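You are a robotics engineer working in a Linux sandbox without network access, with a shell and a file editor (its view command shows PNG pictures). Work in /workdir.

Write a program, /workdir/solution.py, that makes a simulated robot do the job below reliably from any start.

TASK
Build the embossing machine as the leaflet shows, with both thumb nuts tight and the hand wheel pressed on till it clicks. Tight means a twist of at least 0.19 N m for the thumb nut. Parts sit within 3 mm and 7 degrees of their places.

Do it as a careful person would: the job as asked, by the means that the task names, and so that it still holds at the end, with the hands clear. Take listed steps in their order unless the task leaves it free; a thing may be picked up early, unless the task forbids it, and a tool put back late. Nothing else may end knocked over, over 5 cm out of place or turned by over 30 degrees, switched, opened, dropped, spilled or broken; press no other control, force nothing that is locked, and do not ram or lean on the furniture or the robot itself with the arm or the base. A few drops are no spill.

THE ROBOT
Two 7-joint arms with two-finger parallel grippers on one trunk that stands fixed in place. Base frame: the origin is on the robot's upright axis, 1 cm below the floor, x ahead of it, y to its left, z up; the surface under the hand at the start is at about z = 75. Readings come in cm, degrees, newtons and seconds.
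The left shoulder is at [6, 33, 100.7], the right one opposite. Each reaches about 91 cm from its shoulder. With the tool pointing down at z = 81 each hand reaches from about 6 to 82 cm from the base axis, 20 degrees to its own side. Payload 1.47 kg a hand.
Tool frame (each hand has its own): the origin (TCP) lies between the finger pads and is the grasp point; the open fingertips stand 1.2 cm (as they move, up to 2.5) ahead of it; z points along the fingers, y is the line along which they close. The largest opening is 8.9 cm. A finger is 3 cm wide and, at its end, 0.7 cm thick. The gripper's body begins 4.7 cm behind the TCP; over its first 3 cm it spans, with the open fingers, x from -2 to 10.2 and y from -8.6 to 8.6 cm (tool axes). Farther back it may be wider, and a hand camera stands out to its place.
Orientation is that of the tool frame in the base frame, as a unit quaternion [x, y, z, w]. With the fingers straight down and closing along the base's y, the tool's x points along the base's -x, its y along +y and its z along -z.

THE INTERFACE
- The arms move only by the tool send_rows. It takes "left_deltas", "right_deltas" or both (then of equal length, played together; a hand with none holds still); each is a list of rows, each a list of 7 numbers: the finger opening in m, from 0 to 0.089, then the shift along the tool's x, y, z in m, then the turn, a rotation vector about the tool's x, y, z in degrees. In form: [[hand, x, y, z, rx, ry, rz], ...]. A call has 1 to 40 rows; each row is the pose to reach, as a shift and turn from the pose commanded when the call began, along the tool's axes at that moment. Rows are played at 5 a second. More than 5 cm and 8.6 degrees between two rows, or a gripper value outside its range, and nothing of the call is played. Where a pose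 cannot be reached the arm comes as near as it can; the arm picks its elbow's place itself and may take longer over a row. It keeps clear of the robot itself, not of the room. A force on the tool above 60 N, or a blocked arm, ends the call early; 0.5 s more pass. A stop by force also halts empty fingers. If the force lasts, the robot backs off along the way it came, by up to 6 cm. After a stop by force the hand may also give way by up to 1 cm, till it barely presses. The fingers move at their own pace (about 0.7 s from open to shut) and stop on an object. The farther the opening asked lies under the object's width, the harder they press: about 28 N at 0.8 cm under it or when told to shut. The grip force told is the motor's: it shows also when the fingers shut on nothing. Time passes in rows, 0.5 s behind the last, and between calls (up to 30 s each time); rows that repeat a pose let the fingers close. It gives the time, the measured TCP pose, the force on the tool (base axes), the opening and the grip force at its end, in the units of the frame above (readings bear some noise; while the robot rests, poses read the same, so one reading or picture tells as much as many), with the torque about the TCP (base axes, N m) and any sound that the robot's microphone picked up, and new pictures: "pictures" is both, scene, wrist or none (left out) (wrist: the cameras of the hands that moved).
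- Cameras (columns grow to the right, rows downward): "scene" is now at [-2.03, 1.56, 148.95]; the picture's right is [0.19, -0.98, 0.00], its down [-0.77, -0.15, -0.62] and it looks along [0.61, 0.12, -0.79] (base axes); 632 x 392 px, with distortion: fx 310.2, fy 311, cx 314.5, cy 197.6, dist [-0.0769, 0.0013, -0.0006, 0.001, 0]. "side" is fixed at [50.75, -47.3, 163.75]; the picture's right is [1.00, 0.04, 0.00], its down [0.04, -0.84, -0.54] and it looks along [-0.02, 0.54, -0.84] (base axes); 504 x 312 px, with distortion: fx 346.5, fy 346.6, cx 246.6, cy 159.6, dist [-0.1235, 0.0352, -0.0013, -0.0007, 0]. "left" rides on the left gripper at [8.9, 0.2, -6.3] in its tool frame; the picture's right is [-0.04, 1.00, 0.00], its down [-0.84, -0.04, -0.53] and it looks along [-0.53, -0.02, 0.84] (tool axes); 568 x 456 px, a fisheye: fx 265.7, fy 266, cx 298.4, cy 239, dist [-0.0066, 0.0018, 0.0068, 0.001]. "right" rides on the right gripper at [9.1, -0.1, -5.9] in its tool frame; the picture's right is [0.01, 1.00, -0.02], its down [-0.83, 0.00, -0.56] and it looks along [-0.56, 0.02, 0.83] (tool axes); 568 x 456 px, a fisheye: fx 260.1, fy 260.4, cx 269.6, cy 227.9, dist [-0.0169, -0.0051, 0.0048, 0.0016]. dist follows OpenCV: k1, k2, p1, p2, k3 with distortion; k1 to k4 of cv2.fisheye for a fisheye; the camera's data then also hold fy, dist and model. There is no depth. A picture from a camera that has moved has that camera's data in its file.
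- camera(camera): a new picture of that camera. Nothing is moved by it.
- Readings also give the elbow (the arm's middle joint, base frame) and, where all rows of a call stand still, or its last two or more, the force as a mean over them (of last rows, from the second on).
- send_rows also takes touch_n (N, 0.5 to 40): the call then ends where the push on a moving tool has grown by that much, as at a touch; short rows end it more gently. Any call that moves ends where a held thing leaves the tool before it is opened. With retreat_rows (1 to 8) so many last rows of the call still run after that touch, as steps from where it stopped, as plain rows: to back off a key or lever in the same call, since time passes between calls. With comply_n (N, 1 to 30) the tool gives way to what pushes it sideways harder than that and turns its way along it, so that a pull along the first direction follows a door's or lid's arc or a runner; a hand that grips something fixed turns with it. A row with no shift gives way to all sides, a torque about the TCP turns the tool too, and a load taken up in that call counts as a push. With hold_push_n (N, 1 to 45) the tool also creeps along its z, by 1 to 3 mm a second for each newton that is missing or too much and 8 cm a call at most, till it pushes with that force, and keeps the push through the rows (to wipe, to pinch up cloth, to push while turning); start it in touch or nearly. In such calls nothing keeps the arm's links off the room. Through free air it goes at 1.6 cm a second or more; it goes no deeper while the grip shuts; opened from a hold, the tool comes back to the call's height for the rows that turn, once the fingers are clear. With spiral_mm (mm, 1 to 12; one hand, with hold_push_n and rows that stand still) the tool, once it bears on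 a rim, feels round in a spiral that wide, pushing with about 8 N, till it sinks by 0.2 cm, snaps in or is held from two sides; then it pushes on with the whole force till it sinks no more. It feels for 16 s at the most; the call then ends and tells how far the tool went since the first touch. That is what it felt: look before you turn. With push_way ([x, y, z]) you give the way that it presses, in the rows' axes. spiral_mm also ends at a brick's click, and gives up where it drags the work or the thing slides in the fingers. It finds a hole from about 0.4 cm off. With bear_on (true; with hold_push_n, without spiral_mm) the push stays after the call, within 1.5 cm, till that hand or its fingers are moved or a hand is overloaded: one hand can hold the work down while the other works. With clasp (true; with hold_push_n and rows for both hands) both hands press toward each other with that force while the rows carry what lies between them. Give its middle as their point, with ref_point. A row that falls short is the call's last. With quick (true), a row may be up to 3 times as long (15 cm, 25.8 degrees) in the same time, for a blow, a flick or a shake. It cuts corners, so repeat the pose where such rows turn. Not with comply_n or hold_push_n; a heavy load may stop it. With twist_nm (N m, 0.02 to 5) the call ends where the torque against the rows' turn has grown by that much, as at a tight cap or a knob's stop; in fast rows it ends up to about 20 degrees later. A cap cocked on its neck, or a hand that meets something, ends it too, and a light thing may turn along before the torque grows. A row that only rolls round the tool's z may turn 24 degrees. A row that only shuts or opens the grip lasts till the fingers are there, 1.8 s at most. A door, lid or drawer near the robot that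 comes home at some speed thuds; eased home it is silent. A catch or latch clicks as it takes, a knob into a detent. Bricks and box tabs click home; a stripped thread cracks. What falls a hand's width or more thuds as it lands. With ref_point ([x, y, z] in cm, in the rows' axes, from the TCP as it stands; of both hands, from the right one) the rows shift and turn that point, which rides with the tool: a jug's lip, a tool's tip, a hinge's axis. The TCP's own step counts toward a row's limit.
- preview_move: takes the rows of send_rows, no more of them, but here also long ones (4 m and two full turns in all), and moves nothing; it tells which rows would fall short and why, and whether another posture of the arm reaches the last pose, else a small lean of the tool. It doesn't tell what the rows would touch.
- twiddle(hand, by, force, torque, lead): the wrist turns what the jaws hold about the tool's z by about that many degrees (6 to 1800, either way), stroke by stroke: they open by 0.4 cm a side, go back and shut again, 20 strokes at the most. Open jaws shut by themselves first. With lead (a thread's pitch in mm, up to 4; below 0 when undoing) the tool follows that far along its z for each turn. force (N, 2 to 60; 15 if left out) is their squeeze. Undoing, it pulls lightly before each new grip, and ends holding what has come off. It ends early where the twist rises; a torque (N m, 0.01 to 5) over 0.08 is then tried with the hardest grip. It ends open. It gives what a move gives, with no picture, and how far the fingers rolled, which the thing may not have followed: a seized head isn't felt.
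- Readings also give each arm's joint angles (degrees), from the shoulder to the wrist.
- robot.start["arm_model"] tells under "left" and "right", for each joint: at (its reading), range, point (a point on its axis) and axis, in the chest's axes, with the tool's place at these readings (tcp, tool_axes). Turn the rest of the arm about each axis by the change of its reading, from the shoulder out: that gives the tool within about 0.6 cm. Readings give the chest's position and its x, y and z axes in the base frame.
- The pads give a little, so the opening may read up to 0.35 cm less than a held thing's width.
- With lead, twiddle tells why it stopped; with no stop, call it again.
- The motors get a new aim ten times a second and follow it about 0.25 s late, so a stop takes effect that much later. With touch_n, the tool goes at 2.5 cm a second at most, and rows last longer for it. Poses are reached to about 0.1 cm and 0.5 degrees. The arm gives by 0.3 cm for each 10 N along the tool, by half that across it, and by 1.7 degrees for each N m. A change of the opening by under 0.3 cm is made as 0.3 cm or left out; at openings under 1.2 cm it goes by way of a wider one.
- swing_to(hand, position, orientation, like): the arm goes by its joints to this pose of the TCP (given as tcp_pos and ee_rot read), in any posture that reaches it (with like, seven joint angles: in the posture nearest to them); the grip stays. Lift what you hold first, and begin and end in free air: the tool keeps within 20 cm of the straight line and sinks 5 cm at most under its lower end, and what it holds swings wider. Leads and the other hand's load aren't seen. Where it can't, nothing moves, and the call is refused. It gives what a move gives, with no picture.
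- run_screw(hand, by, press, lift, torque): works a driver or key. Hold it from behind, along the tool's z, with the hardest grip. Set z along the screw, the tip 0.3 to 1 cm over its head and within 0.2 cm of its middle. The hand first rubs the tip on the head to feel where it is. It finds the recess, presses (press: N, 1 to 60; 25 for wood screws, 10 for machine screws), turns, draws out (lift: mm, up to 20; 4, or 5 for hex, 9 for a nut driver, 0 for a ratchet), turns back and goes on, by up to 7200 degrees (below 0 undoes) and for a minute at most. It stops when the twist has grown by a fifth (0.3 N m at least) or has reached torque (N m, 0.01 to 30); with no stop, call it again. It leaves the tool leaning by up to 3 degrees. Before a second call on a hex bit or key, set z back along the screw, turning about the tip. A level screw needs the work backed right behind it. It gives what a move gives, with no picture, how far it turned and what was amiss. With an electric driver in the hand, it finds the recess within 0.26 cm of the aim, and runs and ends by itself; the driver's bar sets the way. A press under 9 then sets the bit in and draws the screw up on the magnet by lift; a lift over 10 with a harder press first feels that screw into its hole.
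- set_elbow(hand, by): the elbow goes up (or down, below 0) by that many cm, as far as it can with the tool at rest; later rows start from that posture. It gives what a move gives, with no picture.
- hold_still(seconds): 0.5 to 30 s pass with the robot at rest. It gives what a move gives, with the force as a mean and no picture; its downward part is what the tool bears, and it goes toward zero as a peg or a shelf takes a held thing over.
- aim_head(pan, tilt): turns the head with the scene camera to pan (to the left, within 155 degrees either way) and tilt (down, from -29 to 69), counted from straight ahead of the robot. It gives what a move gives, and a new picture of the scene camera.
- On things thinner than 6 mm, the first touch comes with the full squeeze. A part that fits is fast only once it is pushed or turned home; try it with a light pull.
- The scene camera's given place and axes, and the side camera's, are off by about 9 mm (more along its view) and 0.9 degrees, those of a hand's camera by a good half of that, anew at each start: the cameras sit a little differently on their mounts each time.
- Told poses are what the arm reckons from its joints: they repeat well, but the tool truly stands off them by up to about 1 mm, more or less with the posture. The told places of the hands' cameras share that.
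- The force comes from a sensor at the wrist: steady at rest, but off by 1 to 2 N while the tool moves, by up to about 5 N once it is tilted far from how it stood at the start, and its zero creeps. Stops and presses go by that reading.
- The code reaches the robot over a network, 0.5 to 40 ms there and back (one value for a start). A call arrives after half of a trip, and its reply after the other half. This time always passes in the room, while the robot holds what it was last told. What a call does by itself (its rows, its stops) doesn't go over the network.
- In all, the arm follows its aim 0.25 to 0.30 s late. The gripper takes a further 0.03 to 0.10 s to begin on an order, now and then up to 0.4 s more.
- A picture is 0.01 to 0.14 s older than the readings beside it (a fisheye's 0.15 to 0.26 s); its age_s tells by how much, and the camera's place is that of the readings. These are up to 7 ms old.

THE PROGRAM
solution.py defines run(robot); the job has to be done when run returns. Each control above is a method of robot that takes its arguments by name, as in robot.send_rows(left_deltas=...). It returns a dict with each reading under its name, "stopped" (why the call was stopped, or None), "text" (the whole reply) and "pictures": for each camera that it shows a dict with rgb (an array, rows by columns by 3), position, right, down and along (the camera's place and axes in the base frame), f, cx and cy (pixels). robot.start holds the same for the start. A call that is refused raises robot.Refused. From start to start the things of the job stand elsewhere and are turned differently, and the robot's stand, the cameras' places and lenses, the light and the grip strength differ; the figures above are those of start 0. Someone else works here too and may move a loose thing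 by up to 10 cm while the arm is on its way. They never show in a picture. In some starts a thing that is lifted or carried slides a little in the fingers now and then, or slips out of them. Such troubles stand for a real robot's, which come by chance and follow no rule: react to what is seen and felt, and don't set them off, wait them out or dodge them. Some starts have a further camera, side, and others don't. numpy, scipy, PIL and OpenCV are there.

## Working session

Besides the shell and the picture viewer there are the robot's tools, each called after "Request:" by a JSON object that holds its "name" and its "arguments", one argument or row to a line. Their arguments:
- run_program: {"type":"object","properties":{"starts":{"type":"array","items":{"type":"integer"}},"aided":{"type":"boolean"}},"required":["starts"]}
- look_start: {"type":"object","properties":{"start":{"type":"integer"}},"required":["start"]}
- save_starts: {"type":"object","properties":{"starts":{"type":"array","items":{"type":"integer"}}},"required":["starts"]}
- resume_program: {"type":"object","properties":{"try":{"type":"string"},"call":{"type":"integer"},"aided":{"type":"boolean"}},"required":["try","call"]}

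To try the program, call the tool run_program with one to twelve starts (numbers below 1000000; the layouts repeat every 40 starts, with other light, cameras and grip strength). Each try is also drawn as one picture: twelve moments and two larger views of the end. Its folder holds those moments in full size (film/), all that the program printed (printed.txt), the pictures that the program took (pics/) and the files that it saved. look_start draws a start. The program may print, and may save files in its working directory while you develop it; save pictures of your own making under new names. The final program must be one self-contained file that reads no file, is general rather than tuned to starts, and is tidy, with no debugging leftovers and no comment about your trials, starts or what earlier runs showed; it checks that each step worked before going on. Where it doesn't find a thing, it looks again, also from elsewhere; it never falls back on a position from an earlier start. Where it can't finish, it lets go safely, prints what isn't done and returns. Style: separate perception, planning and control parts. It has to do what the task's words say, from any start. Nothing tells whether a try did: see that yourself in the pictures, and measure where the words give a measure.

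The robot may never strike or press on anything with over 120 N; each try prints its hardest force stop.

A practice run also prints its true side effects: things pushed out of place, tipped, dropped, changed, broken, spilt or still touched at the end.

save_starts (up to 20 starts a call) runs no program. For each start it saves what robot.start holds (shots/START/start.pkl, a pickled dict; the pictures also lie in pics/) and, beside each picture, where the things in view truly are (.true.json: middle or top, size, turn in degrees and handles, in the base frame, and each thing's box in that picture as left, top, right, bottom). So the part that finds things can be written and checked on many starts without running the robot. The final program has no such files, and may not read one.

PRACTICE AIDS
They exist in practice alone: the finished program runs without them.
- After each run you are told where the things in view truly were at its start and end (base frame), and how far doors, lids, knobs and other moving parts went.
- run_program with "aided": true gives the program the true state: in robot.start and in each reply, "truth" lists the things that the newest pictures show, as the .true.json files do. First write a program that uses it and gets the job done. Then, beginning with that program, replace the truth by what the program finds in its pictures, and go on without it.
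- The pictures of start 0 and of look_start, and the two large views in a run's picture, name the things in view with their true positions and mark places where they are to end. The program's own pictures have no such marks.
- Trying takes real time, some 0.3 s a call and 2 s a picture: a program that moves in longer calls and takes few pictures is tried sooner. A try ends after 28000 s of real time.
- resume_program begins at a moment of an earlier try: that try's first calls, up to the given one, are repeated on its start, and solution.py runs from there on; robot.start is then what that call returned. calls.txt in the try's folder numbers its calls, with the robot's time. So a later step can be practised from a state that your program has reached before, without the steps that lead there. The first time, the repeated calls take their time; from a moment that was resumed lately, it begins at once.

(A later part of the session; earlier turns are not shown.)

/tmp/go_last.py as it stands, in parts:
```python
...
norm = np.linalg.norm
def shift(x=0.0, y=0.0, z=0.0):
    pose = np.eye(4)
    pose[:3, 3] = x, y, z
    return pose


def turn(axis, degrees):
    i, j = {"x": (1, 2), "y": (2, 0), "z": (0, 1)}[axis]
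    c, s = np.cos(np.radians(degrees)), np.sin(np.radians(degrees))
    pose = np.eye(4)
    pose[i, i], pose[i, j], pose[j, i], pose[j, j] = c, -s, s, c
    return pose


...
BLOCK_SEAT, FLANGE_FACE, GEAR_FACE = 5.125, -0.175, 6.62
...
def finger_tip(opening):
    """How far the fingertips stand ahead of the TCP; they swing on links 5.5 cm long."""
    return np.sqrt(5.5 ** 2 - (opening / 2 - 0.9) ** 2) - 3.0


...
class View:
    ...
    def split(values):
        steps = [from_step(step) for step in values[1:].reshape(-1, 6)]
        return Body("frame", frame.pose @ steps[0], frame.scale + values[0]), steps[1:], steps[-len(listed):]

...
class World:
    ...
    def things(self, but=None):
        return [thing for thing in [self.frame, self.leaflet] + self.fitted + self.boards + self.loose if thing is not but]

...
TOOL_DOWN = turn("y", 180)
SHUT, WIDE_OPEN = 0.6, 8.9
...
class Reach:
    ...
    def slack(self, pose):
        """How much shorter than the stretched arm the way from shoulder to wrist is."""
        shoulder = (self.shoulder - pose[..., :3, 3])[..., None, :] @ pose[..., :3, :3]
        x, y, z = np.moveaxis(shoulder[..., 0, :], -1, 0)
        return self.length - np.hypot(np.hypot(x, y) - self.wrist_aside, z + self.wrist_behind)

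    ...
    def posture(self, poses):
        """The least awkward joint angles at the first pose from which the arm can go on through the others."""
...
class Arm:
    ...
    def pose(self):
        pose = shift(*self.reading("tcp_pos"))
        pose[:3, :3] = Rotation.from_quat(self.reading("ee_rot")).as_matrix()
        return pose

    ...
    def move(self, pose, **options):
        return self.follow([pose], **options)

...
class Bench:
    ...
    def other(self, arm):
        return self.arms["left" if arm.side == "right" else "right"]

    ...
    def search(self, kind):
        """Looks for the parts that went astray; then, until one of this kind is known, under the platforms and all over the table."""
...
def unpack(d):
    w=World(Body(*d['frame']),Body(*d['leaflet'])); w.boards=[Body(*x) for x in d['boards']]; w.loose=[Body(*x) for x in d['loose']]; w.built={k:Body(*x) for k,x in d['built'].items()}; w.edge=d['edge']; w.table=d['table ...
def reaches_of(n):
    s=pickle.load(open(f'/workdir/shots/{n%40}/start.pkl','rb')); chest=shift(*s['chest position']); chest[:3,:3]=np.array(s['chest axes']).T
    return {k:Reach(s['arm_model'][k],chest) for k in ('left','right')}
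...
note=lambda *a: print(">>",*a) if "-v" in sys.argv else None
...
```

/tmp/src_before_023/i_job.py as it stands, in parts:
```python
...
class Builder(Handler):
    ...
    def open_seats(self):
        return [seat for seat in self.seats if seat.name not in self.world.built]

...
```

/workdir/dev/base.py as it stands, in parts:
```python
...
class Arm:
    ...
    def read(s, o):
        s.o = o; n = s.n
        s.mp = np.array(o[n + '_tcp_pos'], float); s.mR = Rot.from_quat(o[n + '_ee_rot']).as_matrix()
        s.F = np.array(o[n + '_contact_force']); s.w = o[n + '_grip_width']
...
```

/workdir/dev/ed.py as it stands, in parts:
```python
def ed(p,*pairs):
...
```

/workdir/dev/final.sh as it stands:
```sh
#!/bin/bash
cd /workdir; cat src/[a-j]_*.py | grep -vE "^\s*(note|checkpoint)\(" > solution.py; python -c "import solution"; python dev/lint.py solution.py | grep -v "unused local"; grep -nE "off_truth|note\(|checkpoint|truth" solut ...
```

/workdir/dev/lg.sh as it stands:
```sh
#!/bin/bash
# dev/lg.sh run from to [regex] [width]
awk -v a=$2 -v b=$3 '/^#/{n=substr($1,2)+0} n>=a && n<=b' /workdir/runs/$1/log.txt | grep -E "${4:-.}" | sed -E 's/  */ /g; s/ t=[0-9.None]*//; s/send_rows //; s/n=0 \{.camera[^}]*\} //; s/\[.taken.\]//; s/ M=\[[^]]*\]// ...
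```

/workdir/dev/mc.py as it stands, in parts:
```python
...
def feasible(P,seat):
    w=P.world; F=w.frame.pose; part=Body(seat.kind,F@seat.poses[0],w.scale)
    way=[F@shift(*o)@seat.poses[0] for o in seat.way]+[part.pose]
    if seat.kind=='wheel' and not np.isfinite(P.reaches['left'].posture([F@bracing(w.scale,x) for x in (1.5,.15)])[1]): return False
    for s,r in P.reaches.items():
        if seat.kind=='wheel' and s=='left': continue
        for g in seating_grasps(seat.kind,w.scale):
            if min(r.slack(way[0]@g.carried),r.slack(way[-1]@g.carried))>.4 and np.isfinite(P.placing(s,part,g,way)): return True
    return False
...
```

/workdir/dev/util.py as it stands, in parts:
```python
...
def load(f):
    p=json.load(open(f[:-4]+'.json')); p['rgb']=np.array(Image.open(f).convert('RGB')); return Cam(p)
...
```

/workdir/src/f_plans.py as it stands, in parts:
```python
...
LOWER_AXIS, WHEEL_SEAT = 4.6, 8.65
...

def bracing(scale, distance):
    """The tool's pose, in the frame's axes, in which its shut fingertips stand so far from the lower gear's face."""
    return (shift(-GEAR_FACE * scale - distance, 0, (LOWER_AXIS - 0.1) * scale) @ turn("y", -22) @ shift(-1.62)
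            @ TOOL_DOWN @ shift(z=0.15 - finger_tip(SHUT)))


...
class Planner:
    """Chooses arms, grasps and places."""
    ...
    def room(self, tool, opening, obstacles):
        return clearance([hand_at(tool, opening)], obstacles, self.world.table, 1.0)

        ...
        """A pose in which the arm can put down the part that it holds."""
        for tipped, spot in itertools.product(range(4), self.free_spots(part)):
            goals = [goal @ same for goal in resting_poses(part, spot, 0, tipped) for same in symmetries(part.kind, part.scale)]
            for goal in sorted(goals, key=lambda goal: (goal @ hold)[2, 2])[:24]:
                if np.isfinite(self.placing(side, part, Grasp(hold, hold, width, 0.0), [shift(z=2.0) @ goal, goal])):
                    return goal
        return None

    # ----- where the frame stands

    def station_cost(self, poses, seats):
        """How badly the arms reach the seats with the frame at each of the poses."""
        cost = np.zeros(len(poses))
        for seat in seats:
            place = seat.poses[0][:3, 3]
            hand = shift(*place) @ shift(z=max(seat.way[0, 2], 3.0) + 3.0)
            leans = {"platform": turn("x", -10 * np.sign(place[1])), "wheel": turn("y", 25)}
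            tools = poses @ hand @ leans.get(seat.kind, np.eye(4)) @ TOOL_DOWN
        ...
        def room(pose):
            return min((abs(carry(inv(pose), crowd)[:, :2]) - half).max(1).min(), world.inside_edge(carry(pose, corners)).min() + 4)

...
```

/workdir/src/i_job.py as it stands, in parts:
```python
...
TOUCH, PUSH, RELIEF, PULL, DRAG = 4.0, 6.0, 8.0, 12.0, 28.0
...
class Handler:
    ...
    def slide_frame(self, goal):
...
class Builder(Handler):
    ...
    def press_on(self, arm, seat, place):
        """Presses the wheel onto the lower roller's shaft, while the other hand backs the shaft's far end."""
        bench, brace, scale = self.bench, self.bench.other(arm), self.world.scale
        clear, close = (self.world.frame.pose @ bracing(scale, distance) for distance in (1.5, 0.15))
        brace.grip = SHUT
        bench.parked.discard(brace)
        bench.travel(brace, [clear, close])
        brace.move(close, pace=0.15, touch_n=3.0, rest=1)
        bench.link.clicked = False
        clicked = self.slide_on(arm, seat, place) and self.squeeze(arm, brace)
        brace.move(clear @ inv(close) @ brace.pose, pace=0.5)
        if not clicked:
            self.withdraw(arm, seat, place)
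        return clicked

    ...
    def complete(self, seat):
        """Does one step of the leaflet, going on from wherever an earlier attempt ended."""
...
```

View /workdir/runs/057_start110/film.png

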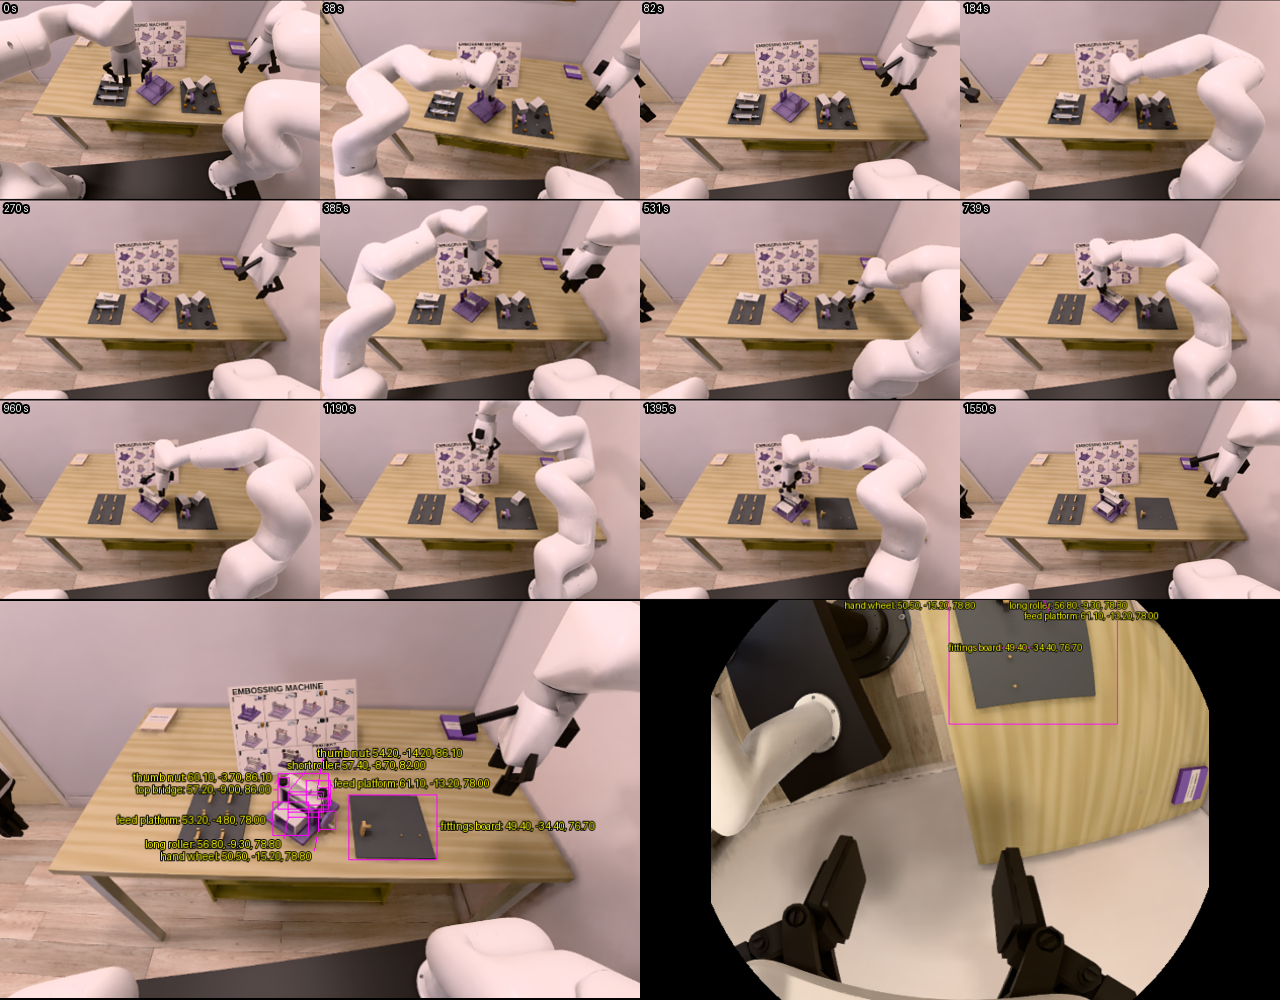

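```bash
cd /workdir && PYTHONPATH=dev python - <<'E'
from ed import ed
ed('f_plans.py',
'''def bracing(scale, distance):
    """The tool's pose, in the frame's axes, in which its shut fingertips stand so far from the lower gear's face."""
    return (shift(-GEAR_FACE * scale - distance, 0, (LOWER_AXIS - 0.1) * scale) @ turn("y", -22) @ shift(-1.62)
            @ TOOL_DOWN @ shift(z=0.15 - finger_tip(SHUT)))
''',
'''def bracing(scale, distance, roll=0):
    """The tool's pose, in the frame's axes, in which its shut fingertips stand so far from the lower gear's face."""
    return (shift(-GEAR_FACE * scale - distance, 0, (LOWER_AXIS - 0.1) * scale) @ turn("x", roll) @ turn("y", -22)
            @ shift(-1.62) @ TOOL_DOWN @ shift(z=0.15 - finger_tip(SHUT)))
''',
'''    # ----- where the frame stands
''',
'''    def to_brace(self):
        """The poses by which the left hand comes up to the shaft's far end: upright, or rolled about the shaft for more reach."""
        ways = {roll: [self.world.frame.pose @ bracing(self.world.scale, distance, roll) for distance in (1.5, 0.15)]
                for roll in range(-20, 21, 10)}
        return ways[min(ways, key=lambda roll: self.reaches["left"].posture(ways[roll])[1] + abs(roll) / 15)]

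    # ----- where the frame stands
''')
ed('i_job.py',
'''        bench, brace, scale = self.bench, self.bench.other(arm), self.world.scale
        clear, close = (self.world.frame.pose @ bracing(scale, distance) for distance in (1.5, 0.15))
''',
'''        bench, brace, (clear, close) = self.bench, self.bench.other(arm), self.planner.to_brace()
''')
E
sed -i "s/P.reaches\['left'\].posture(\[F@bracing(w.scale,x) for x in (1.5,.15)\])/P.reaches['left'].posture(P.to_brace())/" dev/mc.py; dev/go.sh dev/mc.py 2 600 | tail -2
cat > dev/p110.py <<'E'
for run,n in (('057_start110',660),('057_start121',None)):
    n=n or [l.split()[-3] for l in open(f'runs/{run}/log.txt') if '===== hand wheel call' in l][0]
    w=unpack(pickle.load(open(f'runs/{run}/state_{n}.pkl','rb'))); P=Planner(w,reaches_of(110))
    for roll in range(-20,21,10):
        t=w.frame.pose@bracing(w.scale,0,roll)
        print(round(w.scale,2),roll,[(o.kind,round(float(r),2)) for o in w.things() if (r:=P.room(t,SHUT,[o]))<1],round(P.reaches['left'].slack(t),1))
E
dev/go.sh dev/p110.py
cat > /tmp/rest.py <<'E'
def go(B):
    global RELIEF
    w = B.world
    def relieve(arm, idle):
        strain, height = 0.0, arm.pose[2, 3]
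        while strain < 1.0 and (idle - arm.force)[2] < 13 and arm.pose[2, 3] < height + 0.2:
            arm.move(shift(z=0.1) @ arm.pose, rest=3); strain += 0.1
        note('relief', strain, arm.force)
        return strain
    B.station_frame = lambda seat: None
    F = w.frame.pose
    B.planner.to_brace = lambda: [w.frame.pose @ bracing(w.scale, d, 20) for d in (1.5, .15)]
    B.complete(B.open_seats[0])
    B.relieve = relieve
    for d in ((-3, 0), (0, 3)):
        B.slide_frame(shift(*d) @ w.frame.pose); print(w.frame.pose[:3, 3] - F[:3, 3])
E
dev/resume.sh 057_start110 660 /tmp/rest.py
```

```text
hand wheel [('0-1', 0, 434), ('1-2', 0, 18), ('2-3', 0, 14), ('3-5', 0, 16), ('5-8', 0, 26), ('8-12', 0, 18), ('12-99', 39, 74)]
[]
1.07 -20 [('frame', 0.7), ('long roller', -0.1), ('block', 0.91), ('short roller', 0.5)] -7.0
1.07 -10 [('frame', 0.71), ('long roller', -0.1), ('block', 0.91), ('short roller', 0.65)] -2.7
1.07 0 [('frame', 0.72), ('long roller', -0.1), ('block', 0.91), ('short roller', 0.69)] 1.5
1.07 10 [('frame', 0.71), ('long roller', -0.1), ('block', 0.91), ('short roller', 0.65)] 5.5
1.07 20 [('frame', 0.7), ('long roller', -0.1), ('block', 0.91), ('short roller', 0.5)] 9.3
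0.93 -20 [('frame', 0.63), ('long roller', -0.09), ('block', 0.8), ('short roller', 0.5)] 10.0
0.93 -10 [('frame', 0.62), ('long roller', -0.07), ('block', 0.8), ('short roller', 0.5)] 14.1
0.93 0 [('frame', 0.62), ('long roller', -0.06), ('block', 0.8), ('short roller', 0.51)] 18.1
0.93 10 [('frame', 0.62), ('long roller', -0.07), ('block', 0.8), ('short roller', 0.5)] 21.9
0.93 20 [('frame', 0.63), ('long roller', -0.09), ('block', 0.8), ('short roller', 0.5)] 25.2
```

Request:
{"name": "resume_program", "arguments": {
  "try": "057_start110",
  "call": 660,
  "aided": true
}}

```text
start 110: the program ran to its end; ended at 1443 s after 105 calls; force stops 0; side effects: none; picture: runs/058_start110/film.png
truly, at the start (base frame, cm): long roller middle [51.9, 18.4, 76.8], turned 171.0 degrees; short roller middle [58.9, 18.1, 76.8], turned 171.0 degrees; top bridge middle [68.0, 17.7, 76.8], turned -107.0 degrees; bearing block middle [43.0, -24.0, 75.6], turned -87.0 degrees; bearing block middle [40.5, -28.3, 75.6], turned 14.0 degrees; bearing block middle [38.9, -42.3, 75.6], turned -41.0 degrees; bearing block middle [51.0, -43.6, 75.6], turned -51.0 degrees; feed platform middle [56.9, -29.1, 76.7], turned -167.0 degrees; feed platform middle [58.1, -39.3, 76.7], turned -53.0 degrees; thumb nut middle [40.1, -38.7, 75.4], turned 12.0 degrees; thumb nut middle [49.9, -37.9, 75.4], turned 73.0 degrees; hand wheel middle [46.7, -28.0, 78.1], turned 81.0 degrees; fittings board middle [49.4, -34.4, 76.7], turned -99.0 degrees; embosser frame middle [57.3, -8.6, 80.2], turned -138.0 degrees; roller board middle [59.8, 17.7, 75.2], turned -99.0 degrees
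truly, at the end (base frame, cm): long roller middle [56.6, -9.6, 78.8], turned 132.0 degrees; short roller middle [57.2, -9.2, 82.0], turned 132.0 degrees; top bridge middle [57.0, -9.3, 86.0], turned -138.0 degrees; bearing block middle [61.0, -5.8, 80.4], turned 42.0 degrees; bearing block middle [53.0, -12.9, 80.4], turned -138.0 degrees; bearing block middle [61.0, -5.7, 83.5], turned 41.0 degrees; bearing block middle [52.9, -13.0, 83.5], turned -138.0 degrees; feed platform middle [60.8, -13.5, 78.0], turned 42.0 degrees; feed platform middle [53.2, -5.0, 78.0], turned 42.0 degrees; thumb nut middle [60.1, -4.1, 86.1], turned 99.0 degrees; thumb nut middle [53.9, -14.5, 86.1], turned -111.0 degrees; hand wheel middle [50.1, -15.4, 78.8], turned -39.0 degrees; embosser frame middle [57.0, -9.3, 80.2], turned -138.0 degrees; embosser leaflet middle [85.1, -10.3, 87.2], turned -90.0 degrees; roller board middle [59.8, 17.7, 75.2], turned -99.0 degrees; fittings board middle [49.4, -34.4, 76.7], turned -99.0 degrees
[-0.19 -0.4   0.03]
[-0.29 -0.42  0.03]
```

```bash
cd /workdir && dev/lg.sh 058_start110 660 800 ">>|touch_n': (28|14)" 170 | grep -vE "tight way|>> (frame|load|sight)"; grep -E "touch_n': (28|14)" runs/058_start110/log.txt | grep -oE "M=\[[^]]*\]"
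```

```text
>> weight wheel 0.49
>> ===== hand wheel hover call 687 cpu 5
>> slide on (0, 0) [ 0.08 -0.03 0.01]
>> squeeze [ 3.16 0.72 -2.29] [ 9.29 -0.02 4.91 -9.85 -0.58 6.24] None
>> squeeze [ 5.09 1.03 -1.56] [ 9.28 -0.03 4.9 -9.84 -0.57 6.25] None
>> squeeze [ 6.6 0.04 -0.83] [ 9.26 -0.01 4.89 -9.84 -0.59 6.25] None
>> squeeze [ 8.18 0.47 -0.49] [ 9.25 -0.03 4.86 -9.84 -0.59 6.25] None
>> squeeze [10.9 0.38 0.78] [ 9.22 -0.04 4.79 -9.84 -0.6 6.26] None
>> squeeze [10.85 0.52 0.73] [ 9.21 -0.03 4.78 -9.84 -0.63 6.26] None
>> squeeze [14.42 -0.29 3.02] [ 9.2 -0.02 4.78 -9.8 -0.64 6.25] None
>> squeeze [15.87 0.27 3.69] [ 9.19 -0.02 4.78 -9.8 -0.66 6.25] None
>> squeeze [18.16 -0.15 5.02] [ 9.19 -0.01 4.78 -9.8 -0.7 6.25] None
>> squeeze [18.72 -0.17 5.24] [ 9.18 -0.01 4.78 -9.79 -0.7 6.25] None
>> squeeze [21.47 -0.47 7.09] [ 9.13 -0. 4.83 -9.79 -0.69 6.25] snap
>> sits 0.79 [ 0.04 -0.03 0. ] [ 0.15 0.48 -0.15] e [ 0.05 -0.06 -0.08] yaw 2.4 tilt 90
>> relief 0.9999999999999999 [ 7.45 1.94 -14.16]
#735 right n=13 {'touch_n': 28.0} p=[55.6, -9.19, 89.49] F=[21.89, -0.27, -7.66] w=1.57/27.8 q=[25, 17, 1, 109, -2, 51, -15] 
#736 right n=8 {'touch_n': 14.0} p=[55.81, -9.33, 89.38] F=[12.0, -1.7, -7.7] w=1.5/28.0 q=[25, 18, 1, 107, -1, 53, -16] ["stopped in row 7 (right hand) touch
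>> relief 0.8999999999999999 [ 2.4 -1.46 -13.87]
#758 right n=13 {'touch_n': 28.0} p=[57.68, -8.19, 89.09] F=[-3.49, -25.64, -1.82] w=1.5/27.5 q=[26, 26, 1, 95, -4, 62, -14] 
#759 right n=9 {'touch_n': 14.0} p=[58.17, -7.89, 89.42] F=[-0.7, -8.8, -9.2] w=1.5/28.1 q=[25, 25, 2, 96, -2, 59, -14] ["stopped in row 6 (right hand) touch
M=[0.31, -1.53, -0.32]
M=[-0.01, -0.1, -0.05]
M=[-1.43, 0.56, 0.47]
M=[0.32, -0.04, 0.08]
```

```bash
cd /workdir && python - <<'E'
import glob,re,numpy as np
rows={}
for f in sorted(glob.glob('runs/0[2-5]*/log.txt')):
    s=f.split('start')[1].split('/')[0]
    L=open(f).read().split('\n')
    a=[i for i,l in enumerate(L) if '===== long roller call' in l]
    if not a: continue
    g=None
    for l in L[a[0]:a[0]+30]:
        if '>> sight' in l and 'roller' in l: break
        m=re.search(r'n=(\d+) .*p=(\[[^]]*\]) F=(\[[^]]*\]) M=\S+ \S+ \S+ w=([\d.]+)/([\d.]+)',l)
        if m and float(m[5])>20:
            p=np.array(eval(m[2])); F=eval(m[3])
            if g is None: g=p
            elif int(m[1])>6: rows[int(s.split('_')[0])]=(round(float(np.hypot(*F[:2])),1),round(float(np.linalg.norm(p-g)),1),'STOP' if 'stopped' in l else '')
print(len(rows)); print(sorted([(v,k) for k,v in rows.items()],reverse=True)[:14]); print([(k,v) for k,v in rows.items() if v[2] or k%40 in (30,10)])
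E
```

```text
106
[((21.0, 10.9, ''), 90), ((14.2, 9.1, ''), 32), ((11.4, 11.1, ''), 55), ((11.3, 9.9, ''), 24), ((10.1, 14.5, ''), 53), ((9.5, 8.2, ''), 75), ((9.4, 2.3, ''), 33), ((9.2, 2.3, ''), 73), ((7.8, 12.2, ''), 54), ((7.8, 8.5, ''), 76), ((7.7, 16.2, ''), 18), ((7.6, 11.3, ''), 94), ((7.5, 11.5, ''), 130), ((7.2, 8.8, ''), 105)]
[(10, (4.7, 11.8, '')), (3, (0.0, 10.2, 'STOP')), (30, (2.5, 1.8, '')), (50, (6.5, 11.1, '')), (70, (6.6, 1.6, '')), (90, (21.0, 10.9, '')), (110, (6.6, 0.5, 'STOP')), (130, (7.5, 11.5, ''))]
```

```bash
cd /workdir && cp dev/src_final_a/i_job.py src/i_job.py && PYTHONPATH=dev python - <<'E'
from ed import ed
ed('i_job.py',
'''        bench, brace, scale = self.bench, self.bench.other(arm), self.world.scale
        clear, close = (self.world.frame.pose @ bracing(scale, distance) for distance in (1.5, 0.15))
''',
'''        bench, brace = self.bench, self.bench.other(arm)
        clear, close = self.planner.to_brace()
''')
E
dev/final.sh && cp solution.py dev/final_b.py && diff dev/final_a.py solution.py; grep -nE "open\(|pickle|\.load\(|imwrite|\.save\(" solution.py; head -30 solution.py
```

```text
unused: []
attrs? {'SOLVED', 'SWIVELS'}
2460 solution.py
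1295c1295,1296
<         return pinches((0, 0, 3.3 * scale), 8.0 * scale, (0.9,), leans, across)
---
>         return [grasp for angles, cost in ((leans, 0.0), ((-6, 6), 1.5))
>                 for grasp in pinches((0, 0, 3.3 * scale), 8.0 * scale, (0.9,), angles, across, cost)]
1340c1341
< def bracing(scale, distance):
---
> def bracing(scale, distance, roll=0):
1342,1343c1343,1344
<     return (shift(-GEAR_FACE * scale - distance, 0, (LOWER_AXIS - 0.1) * scale) @ turn("y", -22) @ shift(-1.62)
<             @ TOOL_DOWN @ shift(z=0.15 - finger_tip(SHUT)))
---
>     return (shift(-GEAR_FACE * scale - distance, 0, (LOWER_AXIS - 0.1) * scale) @ turn("x", roll) @ turn("y", -22)
>             @ shift(-1.62) @ TOOL_DOWN @ shift(z=0.15 - finger_tip(SHUT)))
1514a1516,1521
>     def to_brace(self):
>         """The poses by which the left hand comes up to the shaft's far end: upright, or rolled about the shaft for more reach."""
>         ways = {roll: [self.world.frame.pose @ bracing(self.world.scale, distance, roll) for distance in (1.5, 0.15)]
>                 for roll in range(-20, 21, 10)}
>         return ways[min(ways, key=lambda roll: self.reaches["left"].posture(ways[roll])[1] + abs(roll) / 15)]
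> 
2356,2357c2363,2364
<         bench, brace, scale = self.bench, self.bench.other(arm), self.world.scale
<         clear, close = (self.world.frame.pose @ bracing(scale, distance) for distance in (1.5, 0.15))
---
>         bench, brace = self.bench, self.bench.other(arm)
>         clear, close = self.planner.to_brace()
"""Builds the embossing machine from its kit, in the order of the leaflet.

Lengths are in cm, angles in degrees, poses are 4 x 4 matrices in the base frame.
The machine's own axes: x along the rollers from the gears to the hand wheel, y along the feed, z up.
"""
import copy
import itertools
from collections import namedtuple
from functools import lru_cache

import cv2
import numpy as np
from scipy import ndimage
from scipy.spatial import ConvexHull, KDTree
from scipy.spatial.transform import Rotation

# =====================================================================================================
# Geometry: poses, solids and the shapes of the kit
# =====================================================================================================

inv = np.linalg.inv
norm = np.linalg.norm


def shift(x=0.0, y=0.0, z=0.0):
    pose = np.eye(4)
    pose[:3, 3] = x, y, z
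    return pose
```

Request:
{"name": "run_program", "arguments": {
  "starts": [132,134,135,136,137,138,139,150,151,159]
}}

```text
start 132: the program ran to its end; ended at 1491 s after 781 calls; force stops 0; side effects: none; picture: runs/059_start132/film.png
truly, at the start (base frame, cm): long roller middle [48.7, 33.2, 77.1], turned 6.0 degrees; short roller middle [55.1, 33.2, 77.0], turned -150.0 degrees; top bridge middle [61.6, 34.5, 77.1], turned 93.0 degrees; bearing block middle [50.7, -7.0, 75.5], turned 114.0 degrees; bearing block middle [64.2, -7.7, 76.1], turned -123.0 degrees; bearing block middle [59.2, -18.8, 76.1], turned -125.0 degrees; bearing block middle [69.0, -22.2, 76.1], turned 122.0 degrees; feed platform middle [70.6, -10.1, 77.0], turned 126.0 degrees; feed platform middle [77.0, -23.5, 76.8], turned -90.0 degrees; thumb nut middle [63.1, -19.3, 75.9], turned 11.0 degrees; thumb nut middle [61.9, -24.7, 75.9], turned 38.0 degrees; hand wheel middle [64.3, -12.1, 78.2], turned 101.0 degrees; fittings board middle [68.7, -16.5, 77.0], turned -77.0 degrees; roller board middle [55.8, 34.5, 75.7], turned -84.0 degrees; embosser frame middle [67.4, 10.1, 80.2], turned -99.0 degrees
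truly, at the end (base frame, cm): long roller middle [55.6, 6.0, 78.9], turned -8.0 degrees; short roller middle [55.8, 6.7, 81.7], turned 171.0 degrees; top bridge middle [55.8, 6.3, 85.3], turned -99.0 degrees; bearing block middle [55.0, 1.7, 80.3], turned -99.0 degrees; bearing block middle [56.4, 11.2, 83.1], turned 81.0 degrees; bearing block middle [56.4, 11.2, 80.3], turned 80.0 degrees; feed platform middle [60.7, 5.7, 78.2], turned 82.0 degrees; feed platform middle [50.7, 7.2, 78.2], turned -99.0 degrees; thumb nut middle [54.9, 11.6, 85.4], turned -3.0 degrees; thumb nut middle [56.5, 1.1, 85.4], turned -55.0 degrees; hand wheel middle [54.5, -1.7, 78.9], turned 172.0 degrees; roller board middle [55.8, 34.5, 75.7], turned -84.0 degrees
lower bearing block at the gear end: the block is not where it was
The nut is tightened to 0.39 N m.
The nut is tightened to 0.33 N m.
The machine is built.

start 134: the program ran to its end; ended at 1716 s after 881 calls; force stops 0; side effects: none; picture: runs/059_start134/film.png
truly, at the start (base frame, cm): long roller middle [49.0, 49.4, 77.0], turned 1.0 degrees; short roller middle [55.3, 50.2, 77.0], turned 1.0 degrees; top bridge middle [65.6, 52.3, 76.9], turned -125.0 degrees; bearing block middle [64.5, -6.6, 75.9], turned 57.0 degrees; bearing block middle [55.5, 3.4, 75.0], turned -6.0 degrees; bearing block middle [68.3, -9.7, 75.9], turned 102.0 degrees; bearing block middle [66.9, -12.8, 75.9], turned 0.0 degrees; feed platform middle [71.1, 3.1, 76.9], turned 99.0 degrees; feed platform middle [77.8, -2.7, 76.9], turned -127.0 degrees; thumb nut middle [70.0, -4.6, 75.7], turned -176.0 degrees; thumb nut middle [73.0, -8.2, 75.7], turned 134.0 degrees; hand wheel middle [64.2, 0.3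, 78.1], turned 118.0 degrees; embosser frame middle [65.0, 22.3, 80.1], turned -52.0 degrees; fittings board middle [69.6, -2.8, 76.9], turned -62.0 degrees; roller board middle [56.4, 50.0, 75.5], turned -89.0 degrees
truly, at the end (base frame, cm): long roller middle [55.5, 15.0, 78.8], turned -46.0 degrees; short roller middle [56.0, 15.5, 81.6], turned -46.0 degrees; top bridge middle [55.7, 15.2, 85.3], turned 44.0 degrees; bearing block middle [59.3, 18.7, 80.2], turned 44.0 degrees; bearing block middle [52.3, 11.9, 83.1], turned -137.0 degrees; bearing block middle [59.3, 18.7, 83.1], turned 44.0 degrees; bearing block middle [52.4, 12.0, 80.2], turned -136.0 degrees; feed platform middle [59.4, 11.6, 78.1], turned -136.0 degrees; feed platform middle [52.1, 19.0, 78.1], turned -136.0 degrees; thumb nut middle [58.3, 20.1, 85.4], turned -92.0 degrees; thumb nut middle [53.2, 10.5, 85.4], turned 84.0 degrees; hand wheel middle [49.8, 9.5, 78.8], turned 133.0 degrees
lower bearing block at the gear end: the part has shifted too far in the fingers
The nut is tightened to 0.34 N m.
The nut is tightened to 0.36 N m.
The machine is built.

start 135: the program ran to its end; ended at 1616 s after 860 calls; force stops 0; side effects: none; picture: runs/059_start135/film.png
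truly, at the start (base frame, cm): long roller middle [71.1, 8.0, 77.3], turned -39.0 degrees; short roller middle [76.3, 4.8, 77.3], turned -39.0 degrees; top bridge middle [82.7, -1.8, 77.3], turned 44.0 degrees; bearing block middle [54.6, -44.6, 76.3], turned -105.0 degrees; bearing block middle [57.8, -37.7, 75.7], turned 101.0 degrees; bearing block middle [74.5, -53.7, 75.7], turned -20.0 degrees; bearing block middle [62.2, -54.8, 76.3], turned -56.0 degrees; feed platform middle [69.3, -48.3, 77.2], turned -58.0 degrees; feed platform middle [68.6, -59.3, 77.2], turned 73.0 degrees; thumb nut middle [57.8, -54.5, 76.1], turned 21.0 degrees; thumb nut middle [54.6, -58.4, 76.1], turned 79.0 degrees; hand wheel middle [61.4, -46.0, 78.5], turned 76.0 degrees; fittings board middle [63.3, -51.9, 77.2], turned -104.0 degrees; embosser frame middle [69.8, -20.5, 80.4], turned -52.0 degrees
truly, at the end (base frame, cm): long roller middle [64.2, -11.2, 79.1], turned -11.0 degrees; short roller middle [64.4, -10.6, 81.9], turned 169.0 degrees; top bridge middle [64.3, -10.9, 85.5], turned 79.0 degrees; bearing block middle [65.3, -6.0, 80.5], turned 79.0 degrees; bearing block middle [63.4, -15.4, 80.5], turned -101.0 degrees; feed platform middle [69.4, -11.9, 78.4], turned 79.0 degrees; feed platform middle [59.3, -9.8, 78.4], turned 79.0 degrees; thumb nut middle [64.9, -16.1, 85.6], turned -41.0 degrees; thumb nut middle [63.8, -5.5, 85.6], turned -161.0 degrees; hand wheel middle [62.8, -18.8, 79.1], turned 168.0 degrees
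upper bearing block at the wheel end: the part slipped out of the fingers
The nut is tightened to 0.33 N m.
The nut is tightened to 0.35 N m.
The machine is built.

start 136: the program ran to its end; ended at 1401 s after 738 calls; force stops 0; side effects: none; picture: runs/059_start136/film.png
truly, at the start (base frame, cm): long roller middle [62.9, 25.9, 76.3], turned -35.0 degrees; short roller middle [68.6, 22.8, 76.3], turned -35.0 degrees; top bridge middle [71.3, 14.3, 76.1], turned 44.0 degrees; bearing block middle [52.1, -22.5, 75.2], turned -59.0 degrees; bearing block middle [48.5, -29.0, 75.2], turned 50.0 degrees; bearing block middle [55.7, -39.1, 75.2], turned 128.0 degrees; bearing block middle [68.3, -37.2, 75.2], turned 42.0 degrees; feed platform middle [65.2, -28.2, 76.3], turned -74.0 degrees; feed platform middle [63.6, -39.0, 76.3], turned 92.0 degrees; thumb nut middle [59.0, -33.4, 75.0], turned 51.0 degrees; thumb nut middle [49.6, -35.5, 75.0], turned -35.0 degrees; hand wheel middle [55.3, -26.8, 77.5], turned 82.0 degrees; embosser frame middle [64.2, -4.6, 79.5], turned -116.0 degrees; fittings board middle [58.0, -32.7, 76.3], turned -98.0 degrees; roller board middle [69.4, 21.9, 74.8], turned -125.0 degrees
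truly, at the end (base frame, cm): long roller middle [62.8, -6.1, 78.2], turned -27.0 degrees; short roller middle [63.1, -5.5, 81.2], turned 153.0 degrees; top bridge middle [63.0, -5.8, 85.0], turned -116.0 degrees; bearing block middle [60.7, -10.3, 82.6], turned -117.0 degrees; bearing block middle [60.7, -10.2, 79.7], turned -117.0 degrees; bearing block middle [65.3, -1.1, 79.7], turned 63.0 degrees; bearing block middle [65.3, -1.1, 82.6], turned 63.0 degrees; feed platform middle [58.1, -3.3, 77.5], turned 63.0 degrees; feed platform middle [67.8, -8.1, 77.5], turned 63.0 degrees; thumb nut middle [62.1, -11.3, 85.1], turned 3.0 degrees; thumb nut middle [63.9, -0.1, 85.1], turned 6.0 degrees; hand wheel middle [59.1, -13.4, 78.2], turned -27.0 degrees
The nut is tightened to 0.31 N m.
The nut is tightened to 0.32 N m.
The machine is built.

start 137: the program ran to its end; ended at 1484 s after 791 calls; force stops 0; side effects: none; picture: runs/059_start137/film.png
truly, at the start (base frame, cm): long roller middle [67.2, 17.3, 77.7], turned 161.0 degrees; short roller middle [74.1, 15.8, 77.7], turned 161.0 degrees; top bridge middle [81.2, 7.5, 77.5], turned -123.0 degrees; bearing block middle [57.8, -23.1, 76.5], turned 54.0 degrees; bearing block middle [56.9, -29.8, 76.5], turned 136.0 degrees; bearing block middle [52.1, -33.9, 76.5], turned 93.0 degrees; bearing block middle [50.4, -38.3, 76.5], turned 41.0 degrees; feed platform middle [70.1, -34.6, 77.6], turned -148.0 degrees; feed platform middle [68.3, -45.8, 77.6], turned 107.0 degrees; thumb nut middle [56.0, -37.4, 76.3], turned 97.0 degrees; thumb nut middle [57.8, -43.7, 76.3], turned -11.0 degrees; hand wheel middle [62.3, -29.2, 79.0], turned 64.0 degrees; fittings board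 middle [63.0, -36.2, 77.6], turned -116.0 degrees; roller board middle [74.9, 15.2, 76.0], turned -109.0 degrees; embosser frame middle [73.0, -9.2, 81.2], turned -118.0 degrees
truly, at the end (base frame, cm): long roller middle [62.2, -7.5, 79.8], turned 151.0 degrees; short roller middle [62.6, -6.8, 82.9], turned 151.0 degrees; top bridge middle [62.6, -7.0, 87.0], turned -119.0 degrees; bearing block middle [59.8, -11.7, 84.5], turned -119.0 degrees; bearing block middle [65.2, -2.3, 84.5], turned 61.0 degrees; bearing block middle [59.8, -11.8, 81.3], turned -119.0 degrees; feed platform middle [67.5, -9.9, 78.9], turned -119.0 degrees; feed platform middle [57.4, -4.1, 78.9], turned 61.0 degrees; thumb nut middle [63.7, -1.0, 87.1], turned -10.0 degrees; thumb nut middle [61.2, -13.0, 87.1], turned 100.0 degrees; hand wheel middle [57.9, -15.2, 79.8], turned -29.0 degrees
The nut is tightened to 0.35 N m.
The nut is tightened to 0.34 N m.
The machine is built.

start 138: the program ran to its end; ended at 1648 s after 845 calls; force stops 0; side effects: none; picture: runs/059_start138/film.png
truly, at the start (base frame, cm): long roller middle [54.8, 36.1, 75.8], turned 3.0 degrees; short roller middle [61.3, 37.2, 75.8], turned 2.0 degrees; top bridge middle [69.2, 37.4, 75.8], turned 92.0 degrees; bearing block middle [72.8, -14.6, 74.7], turned -140.0 degrees; bearing block middle [63.5, -16.7, 74.7], turned -157.0 degrees; bearing block middle [67.5, -23.2, 74.7], turned 97.0 degrees; bearing block middle [70.2, -29.3, 74.7], turned -78.0 degrees; feed platform middle [77.1, -10.4, 75.8], turned -23.0 degrees; feed platform middle [81.8, -22.6, 75.8], turned 56.0 degrees; thumb nut middle [71.6, -20.7, 74.5], turned -18.0 degrees; thumb nut middle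 [75.2, -26.2, 74.5], turned 167.0 degrees; hand wheel middle [68.2, -13.4, 77.0], turned 120.0 degrees; fittings board middle [74.0, -16.4, 75.8], turned -60.0 degrees; roller board middle [62.4, 37.0, 74.3], turned -87.0 degrees; embosser frame middle [72.2, 16.5, 79.1], turned -93.0 degrees
truly, at the end (base frame, cm): long roller middle [61.1, 4.2, 77.8], turned -40.0 degrees; short roller middle [61.6, 4.8, 80.7], turned -40.0 degrees; top bridge middle [61.4, 4.5, 84.6], turned -129.0 degrees; bearing block middle [64.7, 8.5, 82.2], turned 50.0 degrees; bearing block middle [58.1, 0.7, 82.2], turned -131.0 degrees; bearing block middle [58.1, 0.7, 79.2], turned -129.0 degrees; bearing block middle [64.7, 8.5, 79.2], turned 50.0 degrees; feed platform middle [65.6, 1.1, 77.0], turned 50.0 degrees; feed platform middle [57.1, 8.0, 77.0], turned 50.0 degrees; thumb nut middle [63.6, 9.8, 84.7], turned -176.0 degrees; thumb nut middle [59.2, -0.7, 84.7], turned 8.0 degrees; hand wheel middle [55.8, -2.1, 77.8], turned -37.0 degrees
The nut is tightened to 0.33 N m.
The nut is tightened to 0.36 N m.
The machine is built.

start 139: the program ran to its end; ended at 1490 s after 794 calls; force stops 0; side effects: none; picture: runs/059_start139/film.png
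truly, at the start (base frame, cm): long roller middle [53.2, 23.5, 76.3], turned -1.0 degrees; short roller middle [60.3, 24.3, 76.3], turned 179.0 degrees; top bridge middle [68.9, 23.2, 76.3], turned 75.0 degrees; bearing block middle [46.4, -19.9, 75.1], turned 163.0 degrees; bearing block middle [47.3, -27.2, 75.1], turned -177.0 degrees; bearing block middle [56.4, -36.8, 75.1], turned 17.0 degrees; bearing block middle [45.4, -36.6, 75.1], turned 168.0 degrees; feed platform middle [64.3, -30.7, 76.2], turned 83.0 degrees; feed platform middle [65.7, -40.7, 75.9], turned 16.0 degrees; thumb nut middle [50.2, -30.2, 74.9], turned 127.0 degrees; thumb nut middle [51.7, -34.7, 74.9], turned 136.0 degrees; hand wheel middle [53.7, -22.9, 77.5], turned 81.0 degrees; fittings board middle [56.4, -29.2, 76.2], turned -99.0 degrees; embosser frame middle [61.0, -2.5, 79.7], turned -51.0 degrees; roller board middle [61.2, 24.0, 74.7], turned -91.0 degrees
truly, at the end (base frame, cm): long roller middle [63.2, -1.0, 78.3], turned 29.0 degrees; short roller middle [62.8, -0.3, 81.4], turned -151.0 degrees; top bridge middle [63.0, -0.7, 85.4], turned 119.0 degrees; bearing block middle [60.3, 4.1, 79.8], turned 120.0 degrees; bearing block middle [60.3, 4.1, 82.9], turned 119.0 degrees; bearing block middle [65.5, -5.2, 79.8], turned -61.0 degrees; bearing block middle [65.5, -5.2, 82.9], turned -61.0 degrees; feed platform middle [67.9, 2.2, 77.5], turned 119.0 degrees; feed platform middle [58.0, -3.3, 77.5], turned 119.0 degrees; thumb nut middle [67.2, -4.7, 85.5], turned -85.0 degrees; thumb nut middle [58.6, 3.5, 85.5], turned 33.0 degrees; hand wheel middle [67.3, -8.5, 78.3], turned 30.0 degrees
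lower bearing block at the gear end: the right arm did not arrive: stopped in row 5 (right hand): the held thing left the tool; the commanded pose is now the measured one
The nut is tightened to 0.35 N m.
The nut is tightened to 0.33 N m.
The machine is built.

start 150: the program ran to its end; ended at 1434 s after 744 calls; force stops 0; side effects: none; picture: runs/059_start150/film.png
truly, at the start (base frame, cm): long roller middle [52.0, 18.4, 76.8], turned 171.0 degrees; short roller middle [58.9, 18.1, 76.8], turned 171.0 degrees; top bridge middle [68.0, 17.7, 76.8], turned -107.0 degrees; bearing block middle [43.0, -24.0, 75.6], turned -87.0 degrees; bearing block middle [40.5, -28.3, 75.6], turned 14.0 degrees; bearing block middle [38.9, -42.3, 75.6], turned -41.0 degrees; bearing block middle [51.0, -43.6, 75.6], turned -51.0 degrees; feed platform middle [56.9, -29.1, 76.7], turned -167.0 degrees; feed platform middle [58.1, -39.3, 76.7], turned -53.0 degrees; thumb nut middle [40.1, -38.7, 75.4], turned 12.0 degrees; thumb nut middle [49.9, -37.9, 75.4], turned 73.0 degrees; hand wheel middle [46.7, -28.0, 78.1], turned 81.0 degrees; embosser frame middle [57.3, -8.6, 80.2], turned -138.0 degrees; fittings board middle [49.4, -34.4, 76.7], turned -99.0 degrees; roller board middle [59.8, 17.7, 75.2], turned -99.0 degrees; embosser leaflet middle [85.1, -10.3, 87.2], turned -90.0 degrees
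truly, at the end (base frame, cm): long roller middle [58.0, -9.2, 78.8], turned 140.0 degrees; short roller middle [58.5, -8.6, 82.0], turned 141.0 degrees; top bridge middle [58.3, -8.8, 86.0], turned 51.0 degrees; bearing block middle [54.9, -12.9, 80.4], turned -130.0 degrees; bearing block middle [61.7, -4.6, 83.5], turned 51.0 degrees; bearing block middle [54.9, -12.9, 83.5], turned -129.0 degrees; bearing block middle [61.7, -4.6, 80.4], turned 51.0 degrees; feed platform middle [53.8, -5.2, 78.0], turned 51.0 degrees; feed platform middle [62.8, -12.5, 78.0], turned -129.0 degrees; thumb nut middle [56.0, -14.4, 86.1], turned -25.0 degrees; thumb nut middle [60.5, -3.2, 86.1], turned -5.0 degrees; hand wheel middle [52.4, -15.9, 78.8], turned 140.0 degrees; fittings board middle [49.4, -34.4, 76.7], turned -99.0 degrees
upper bearing block at the wheel end: the right arm did not arrive: stopped in row 8 (right hand): the held thing left the tool; the commanded pose is now the measured one
The nut is tightened to 0.33 N m.
The nut is tightened to 0.33 N m.
The machine is built.

start 151: the program ran to its end; ended at 1401 s after 760 calls; force stops 0; side effects: none; picture: runs/059_start151/film.png
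truly, at the start (base frame, cm): long roller middle [64.9, 22.2, 77.5], turned -5.0 degrees; short roller middle [71.2, 22.4, 77.5], turned -5.0 degrees; top bridge middle [79.0, 19.2, 77.5], turned -99.0 degrees; bearing block middle [60.2, -28.9, 76.5], turned 76.0 degrees; bearing block middle [47.2, -20.6, 75.9], turned -124.0 degrees; bearing block middle [49.3, -39.9, 76.5], turned 38.0 degrees; bearing block middle [57.1, -39.5, 76.5], turned -35.0 degrees; feed platform middle [65.1, -29.2, 77.4], turned 80.0 degrees; feed platform middle [66.3, -40.5, 77.2], turned -75.0 degrees; thumb nut middle [51.9, -33.9, 76.2], turned 108.0 degrees; thumb nut middle [52.5, -37.9, 76.2], turned -74.0 degrees; hand wheel middle [55.3, -27.0, 78.7], turned 86.0 degrees; embosser frame middle [63.4, -1.7, 80.6], turned -73.0 degrees; fittings board middle [58.3, -32.5, 77.4], turned -94.0 degrees; roller board middle [72.3, 22.0, 76.0], turned -95.0 degrees
truly, at the end (base frame, cm): long roller middle [59.8, -5.1, 79.3], turned 16.0 degrees; short roller middle [59.7, -4.4, 82.2], turned 16.0 degrees; top bridge middle [59.8, -4.7, 85.8], turned -74.0 degrees; feed platform middle [54.8, -6.1, 78.6], turned -74.0 degrees; feed platform middle [64.7, -3.2, 78.6], turned -74.0 degrees; thumb nut middle [56.7, -0.2, 85.9], turned -136.0 degrees; thumb nut middle [62.8, -9.2, 85.9], turned -127.0 degrees; hand wheel middle [62.0, -12.6, 79.3], turned -164.0 degrees
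The nut is tightened to 0.32 N m.
The nut is tightened to 0.33 N m.
The machine is built.

start 159: the program ran to its end; ended at 1894 s after 969 calls; force stops 0; side effects: none; picture: runs/059_start159/film.png
truly, at the start (base frame, cm): long roller middle [57.3, 44.0, 77.2], turned 13.0 degrees; short roller middle [63.3, 46.2, 77.2], turned 13.0 degrees; top bridge middle [68.9, 48.6, 77.1], turned 99.0 degrees; bearing block middle [67.6, -7.9, 76.1], turned 94.0 degrees; bearing block middle [62.1, -3.8, 76.1], turned 16.0 degrees; bearing block middle [65.4, -13.4, 76.1], turned 80.0 degrees; bearing block middle [67.1, -16.5, 76.1], turned -21.0 degrees; feed platform middle [73.3, -0.5, 77.1], turned 97.0 degrees; feed platform middle [82.1, -8.4, 77.1], turned 177.0 degrees; thumb nut middle [73.5, -9.3, 75.8], turned 126.0 degrees; thumb nut middle [72.4, -13.4, 75.8], turned -166.0 degrees; hand wheel middle [66.6, -3.7, 78.3], turned 117.0 degrees; embosser frame middle [64.6, 23.4, 80.3], turned -54.0 degrees; roller board middle [64.5, 46.2, 75.6], turned -77.0 degrees
truly, at the end (base frame, cm): long roller middle [60.2, 17.9, 79.0], turned -54.0 degrees; short roller middle [60.8, 18.3, 81.9], turned -54.0 degrees; top bridge middle [60.6, 18.1, 85.7], turned -144.0 degrees; bearing block middle [56.7, 15.3, 83.4], turned -144.0 degrees; bearing block middle [64.7, 21.2, 80.5], turned 36.0 degrees; bearing block middle [56.6, 15.2, 80.5], turned -144.0 degrees; bearing block middle [64.7, 21.2, 83.4], turned 37.0 degrees; feed platform middle [63.8, 13.9, 78.3], turned -144.0 degrees; feed platform middle [57.5, 22.5, 78.3], turned 36.0 degrees; thumb nut middle [63.9, 22.7, 85.8], turned -100.0 degrees; thumb nut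 middle [57.3, 13.7, 85.8], turned 92.0 degrees; hand wheel middle [53.7, 13.1, 79.0], turned 126.0 degrees
thumb nut at the gear end: the fingers met something on their way to the nut
The nut is tightened to 0.32 N m.
The nut is tightened to 0.39 N m.
front feed platform: the part has shifted too far in the fingers
The machine is built.
```

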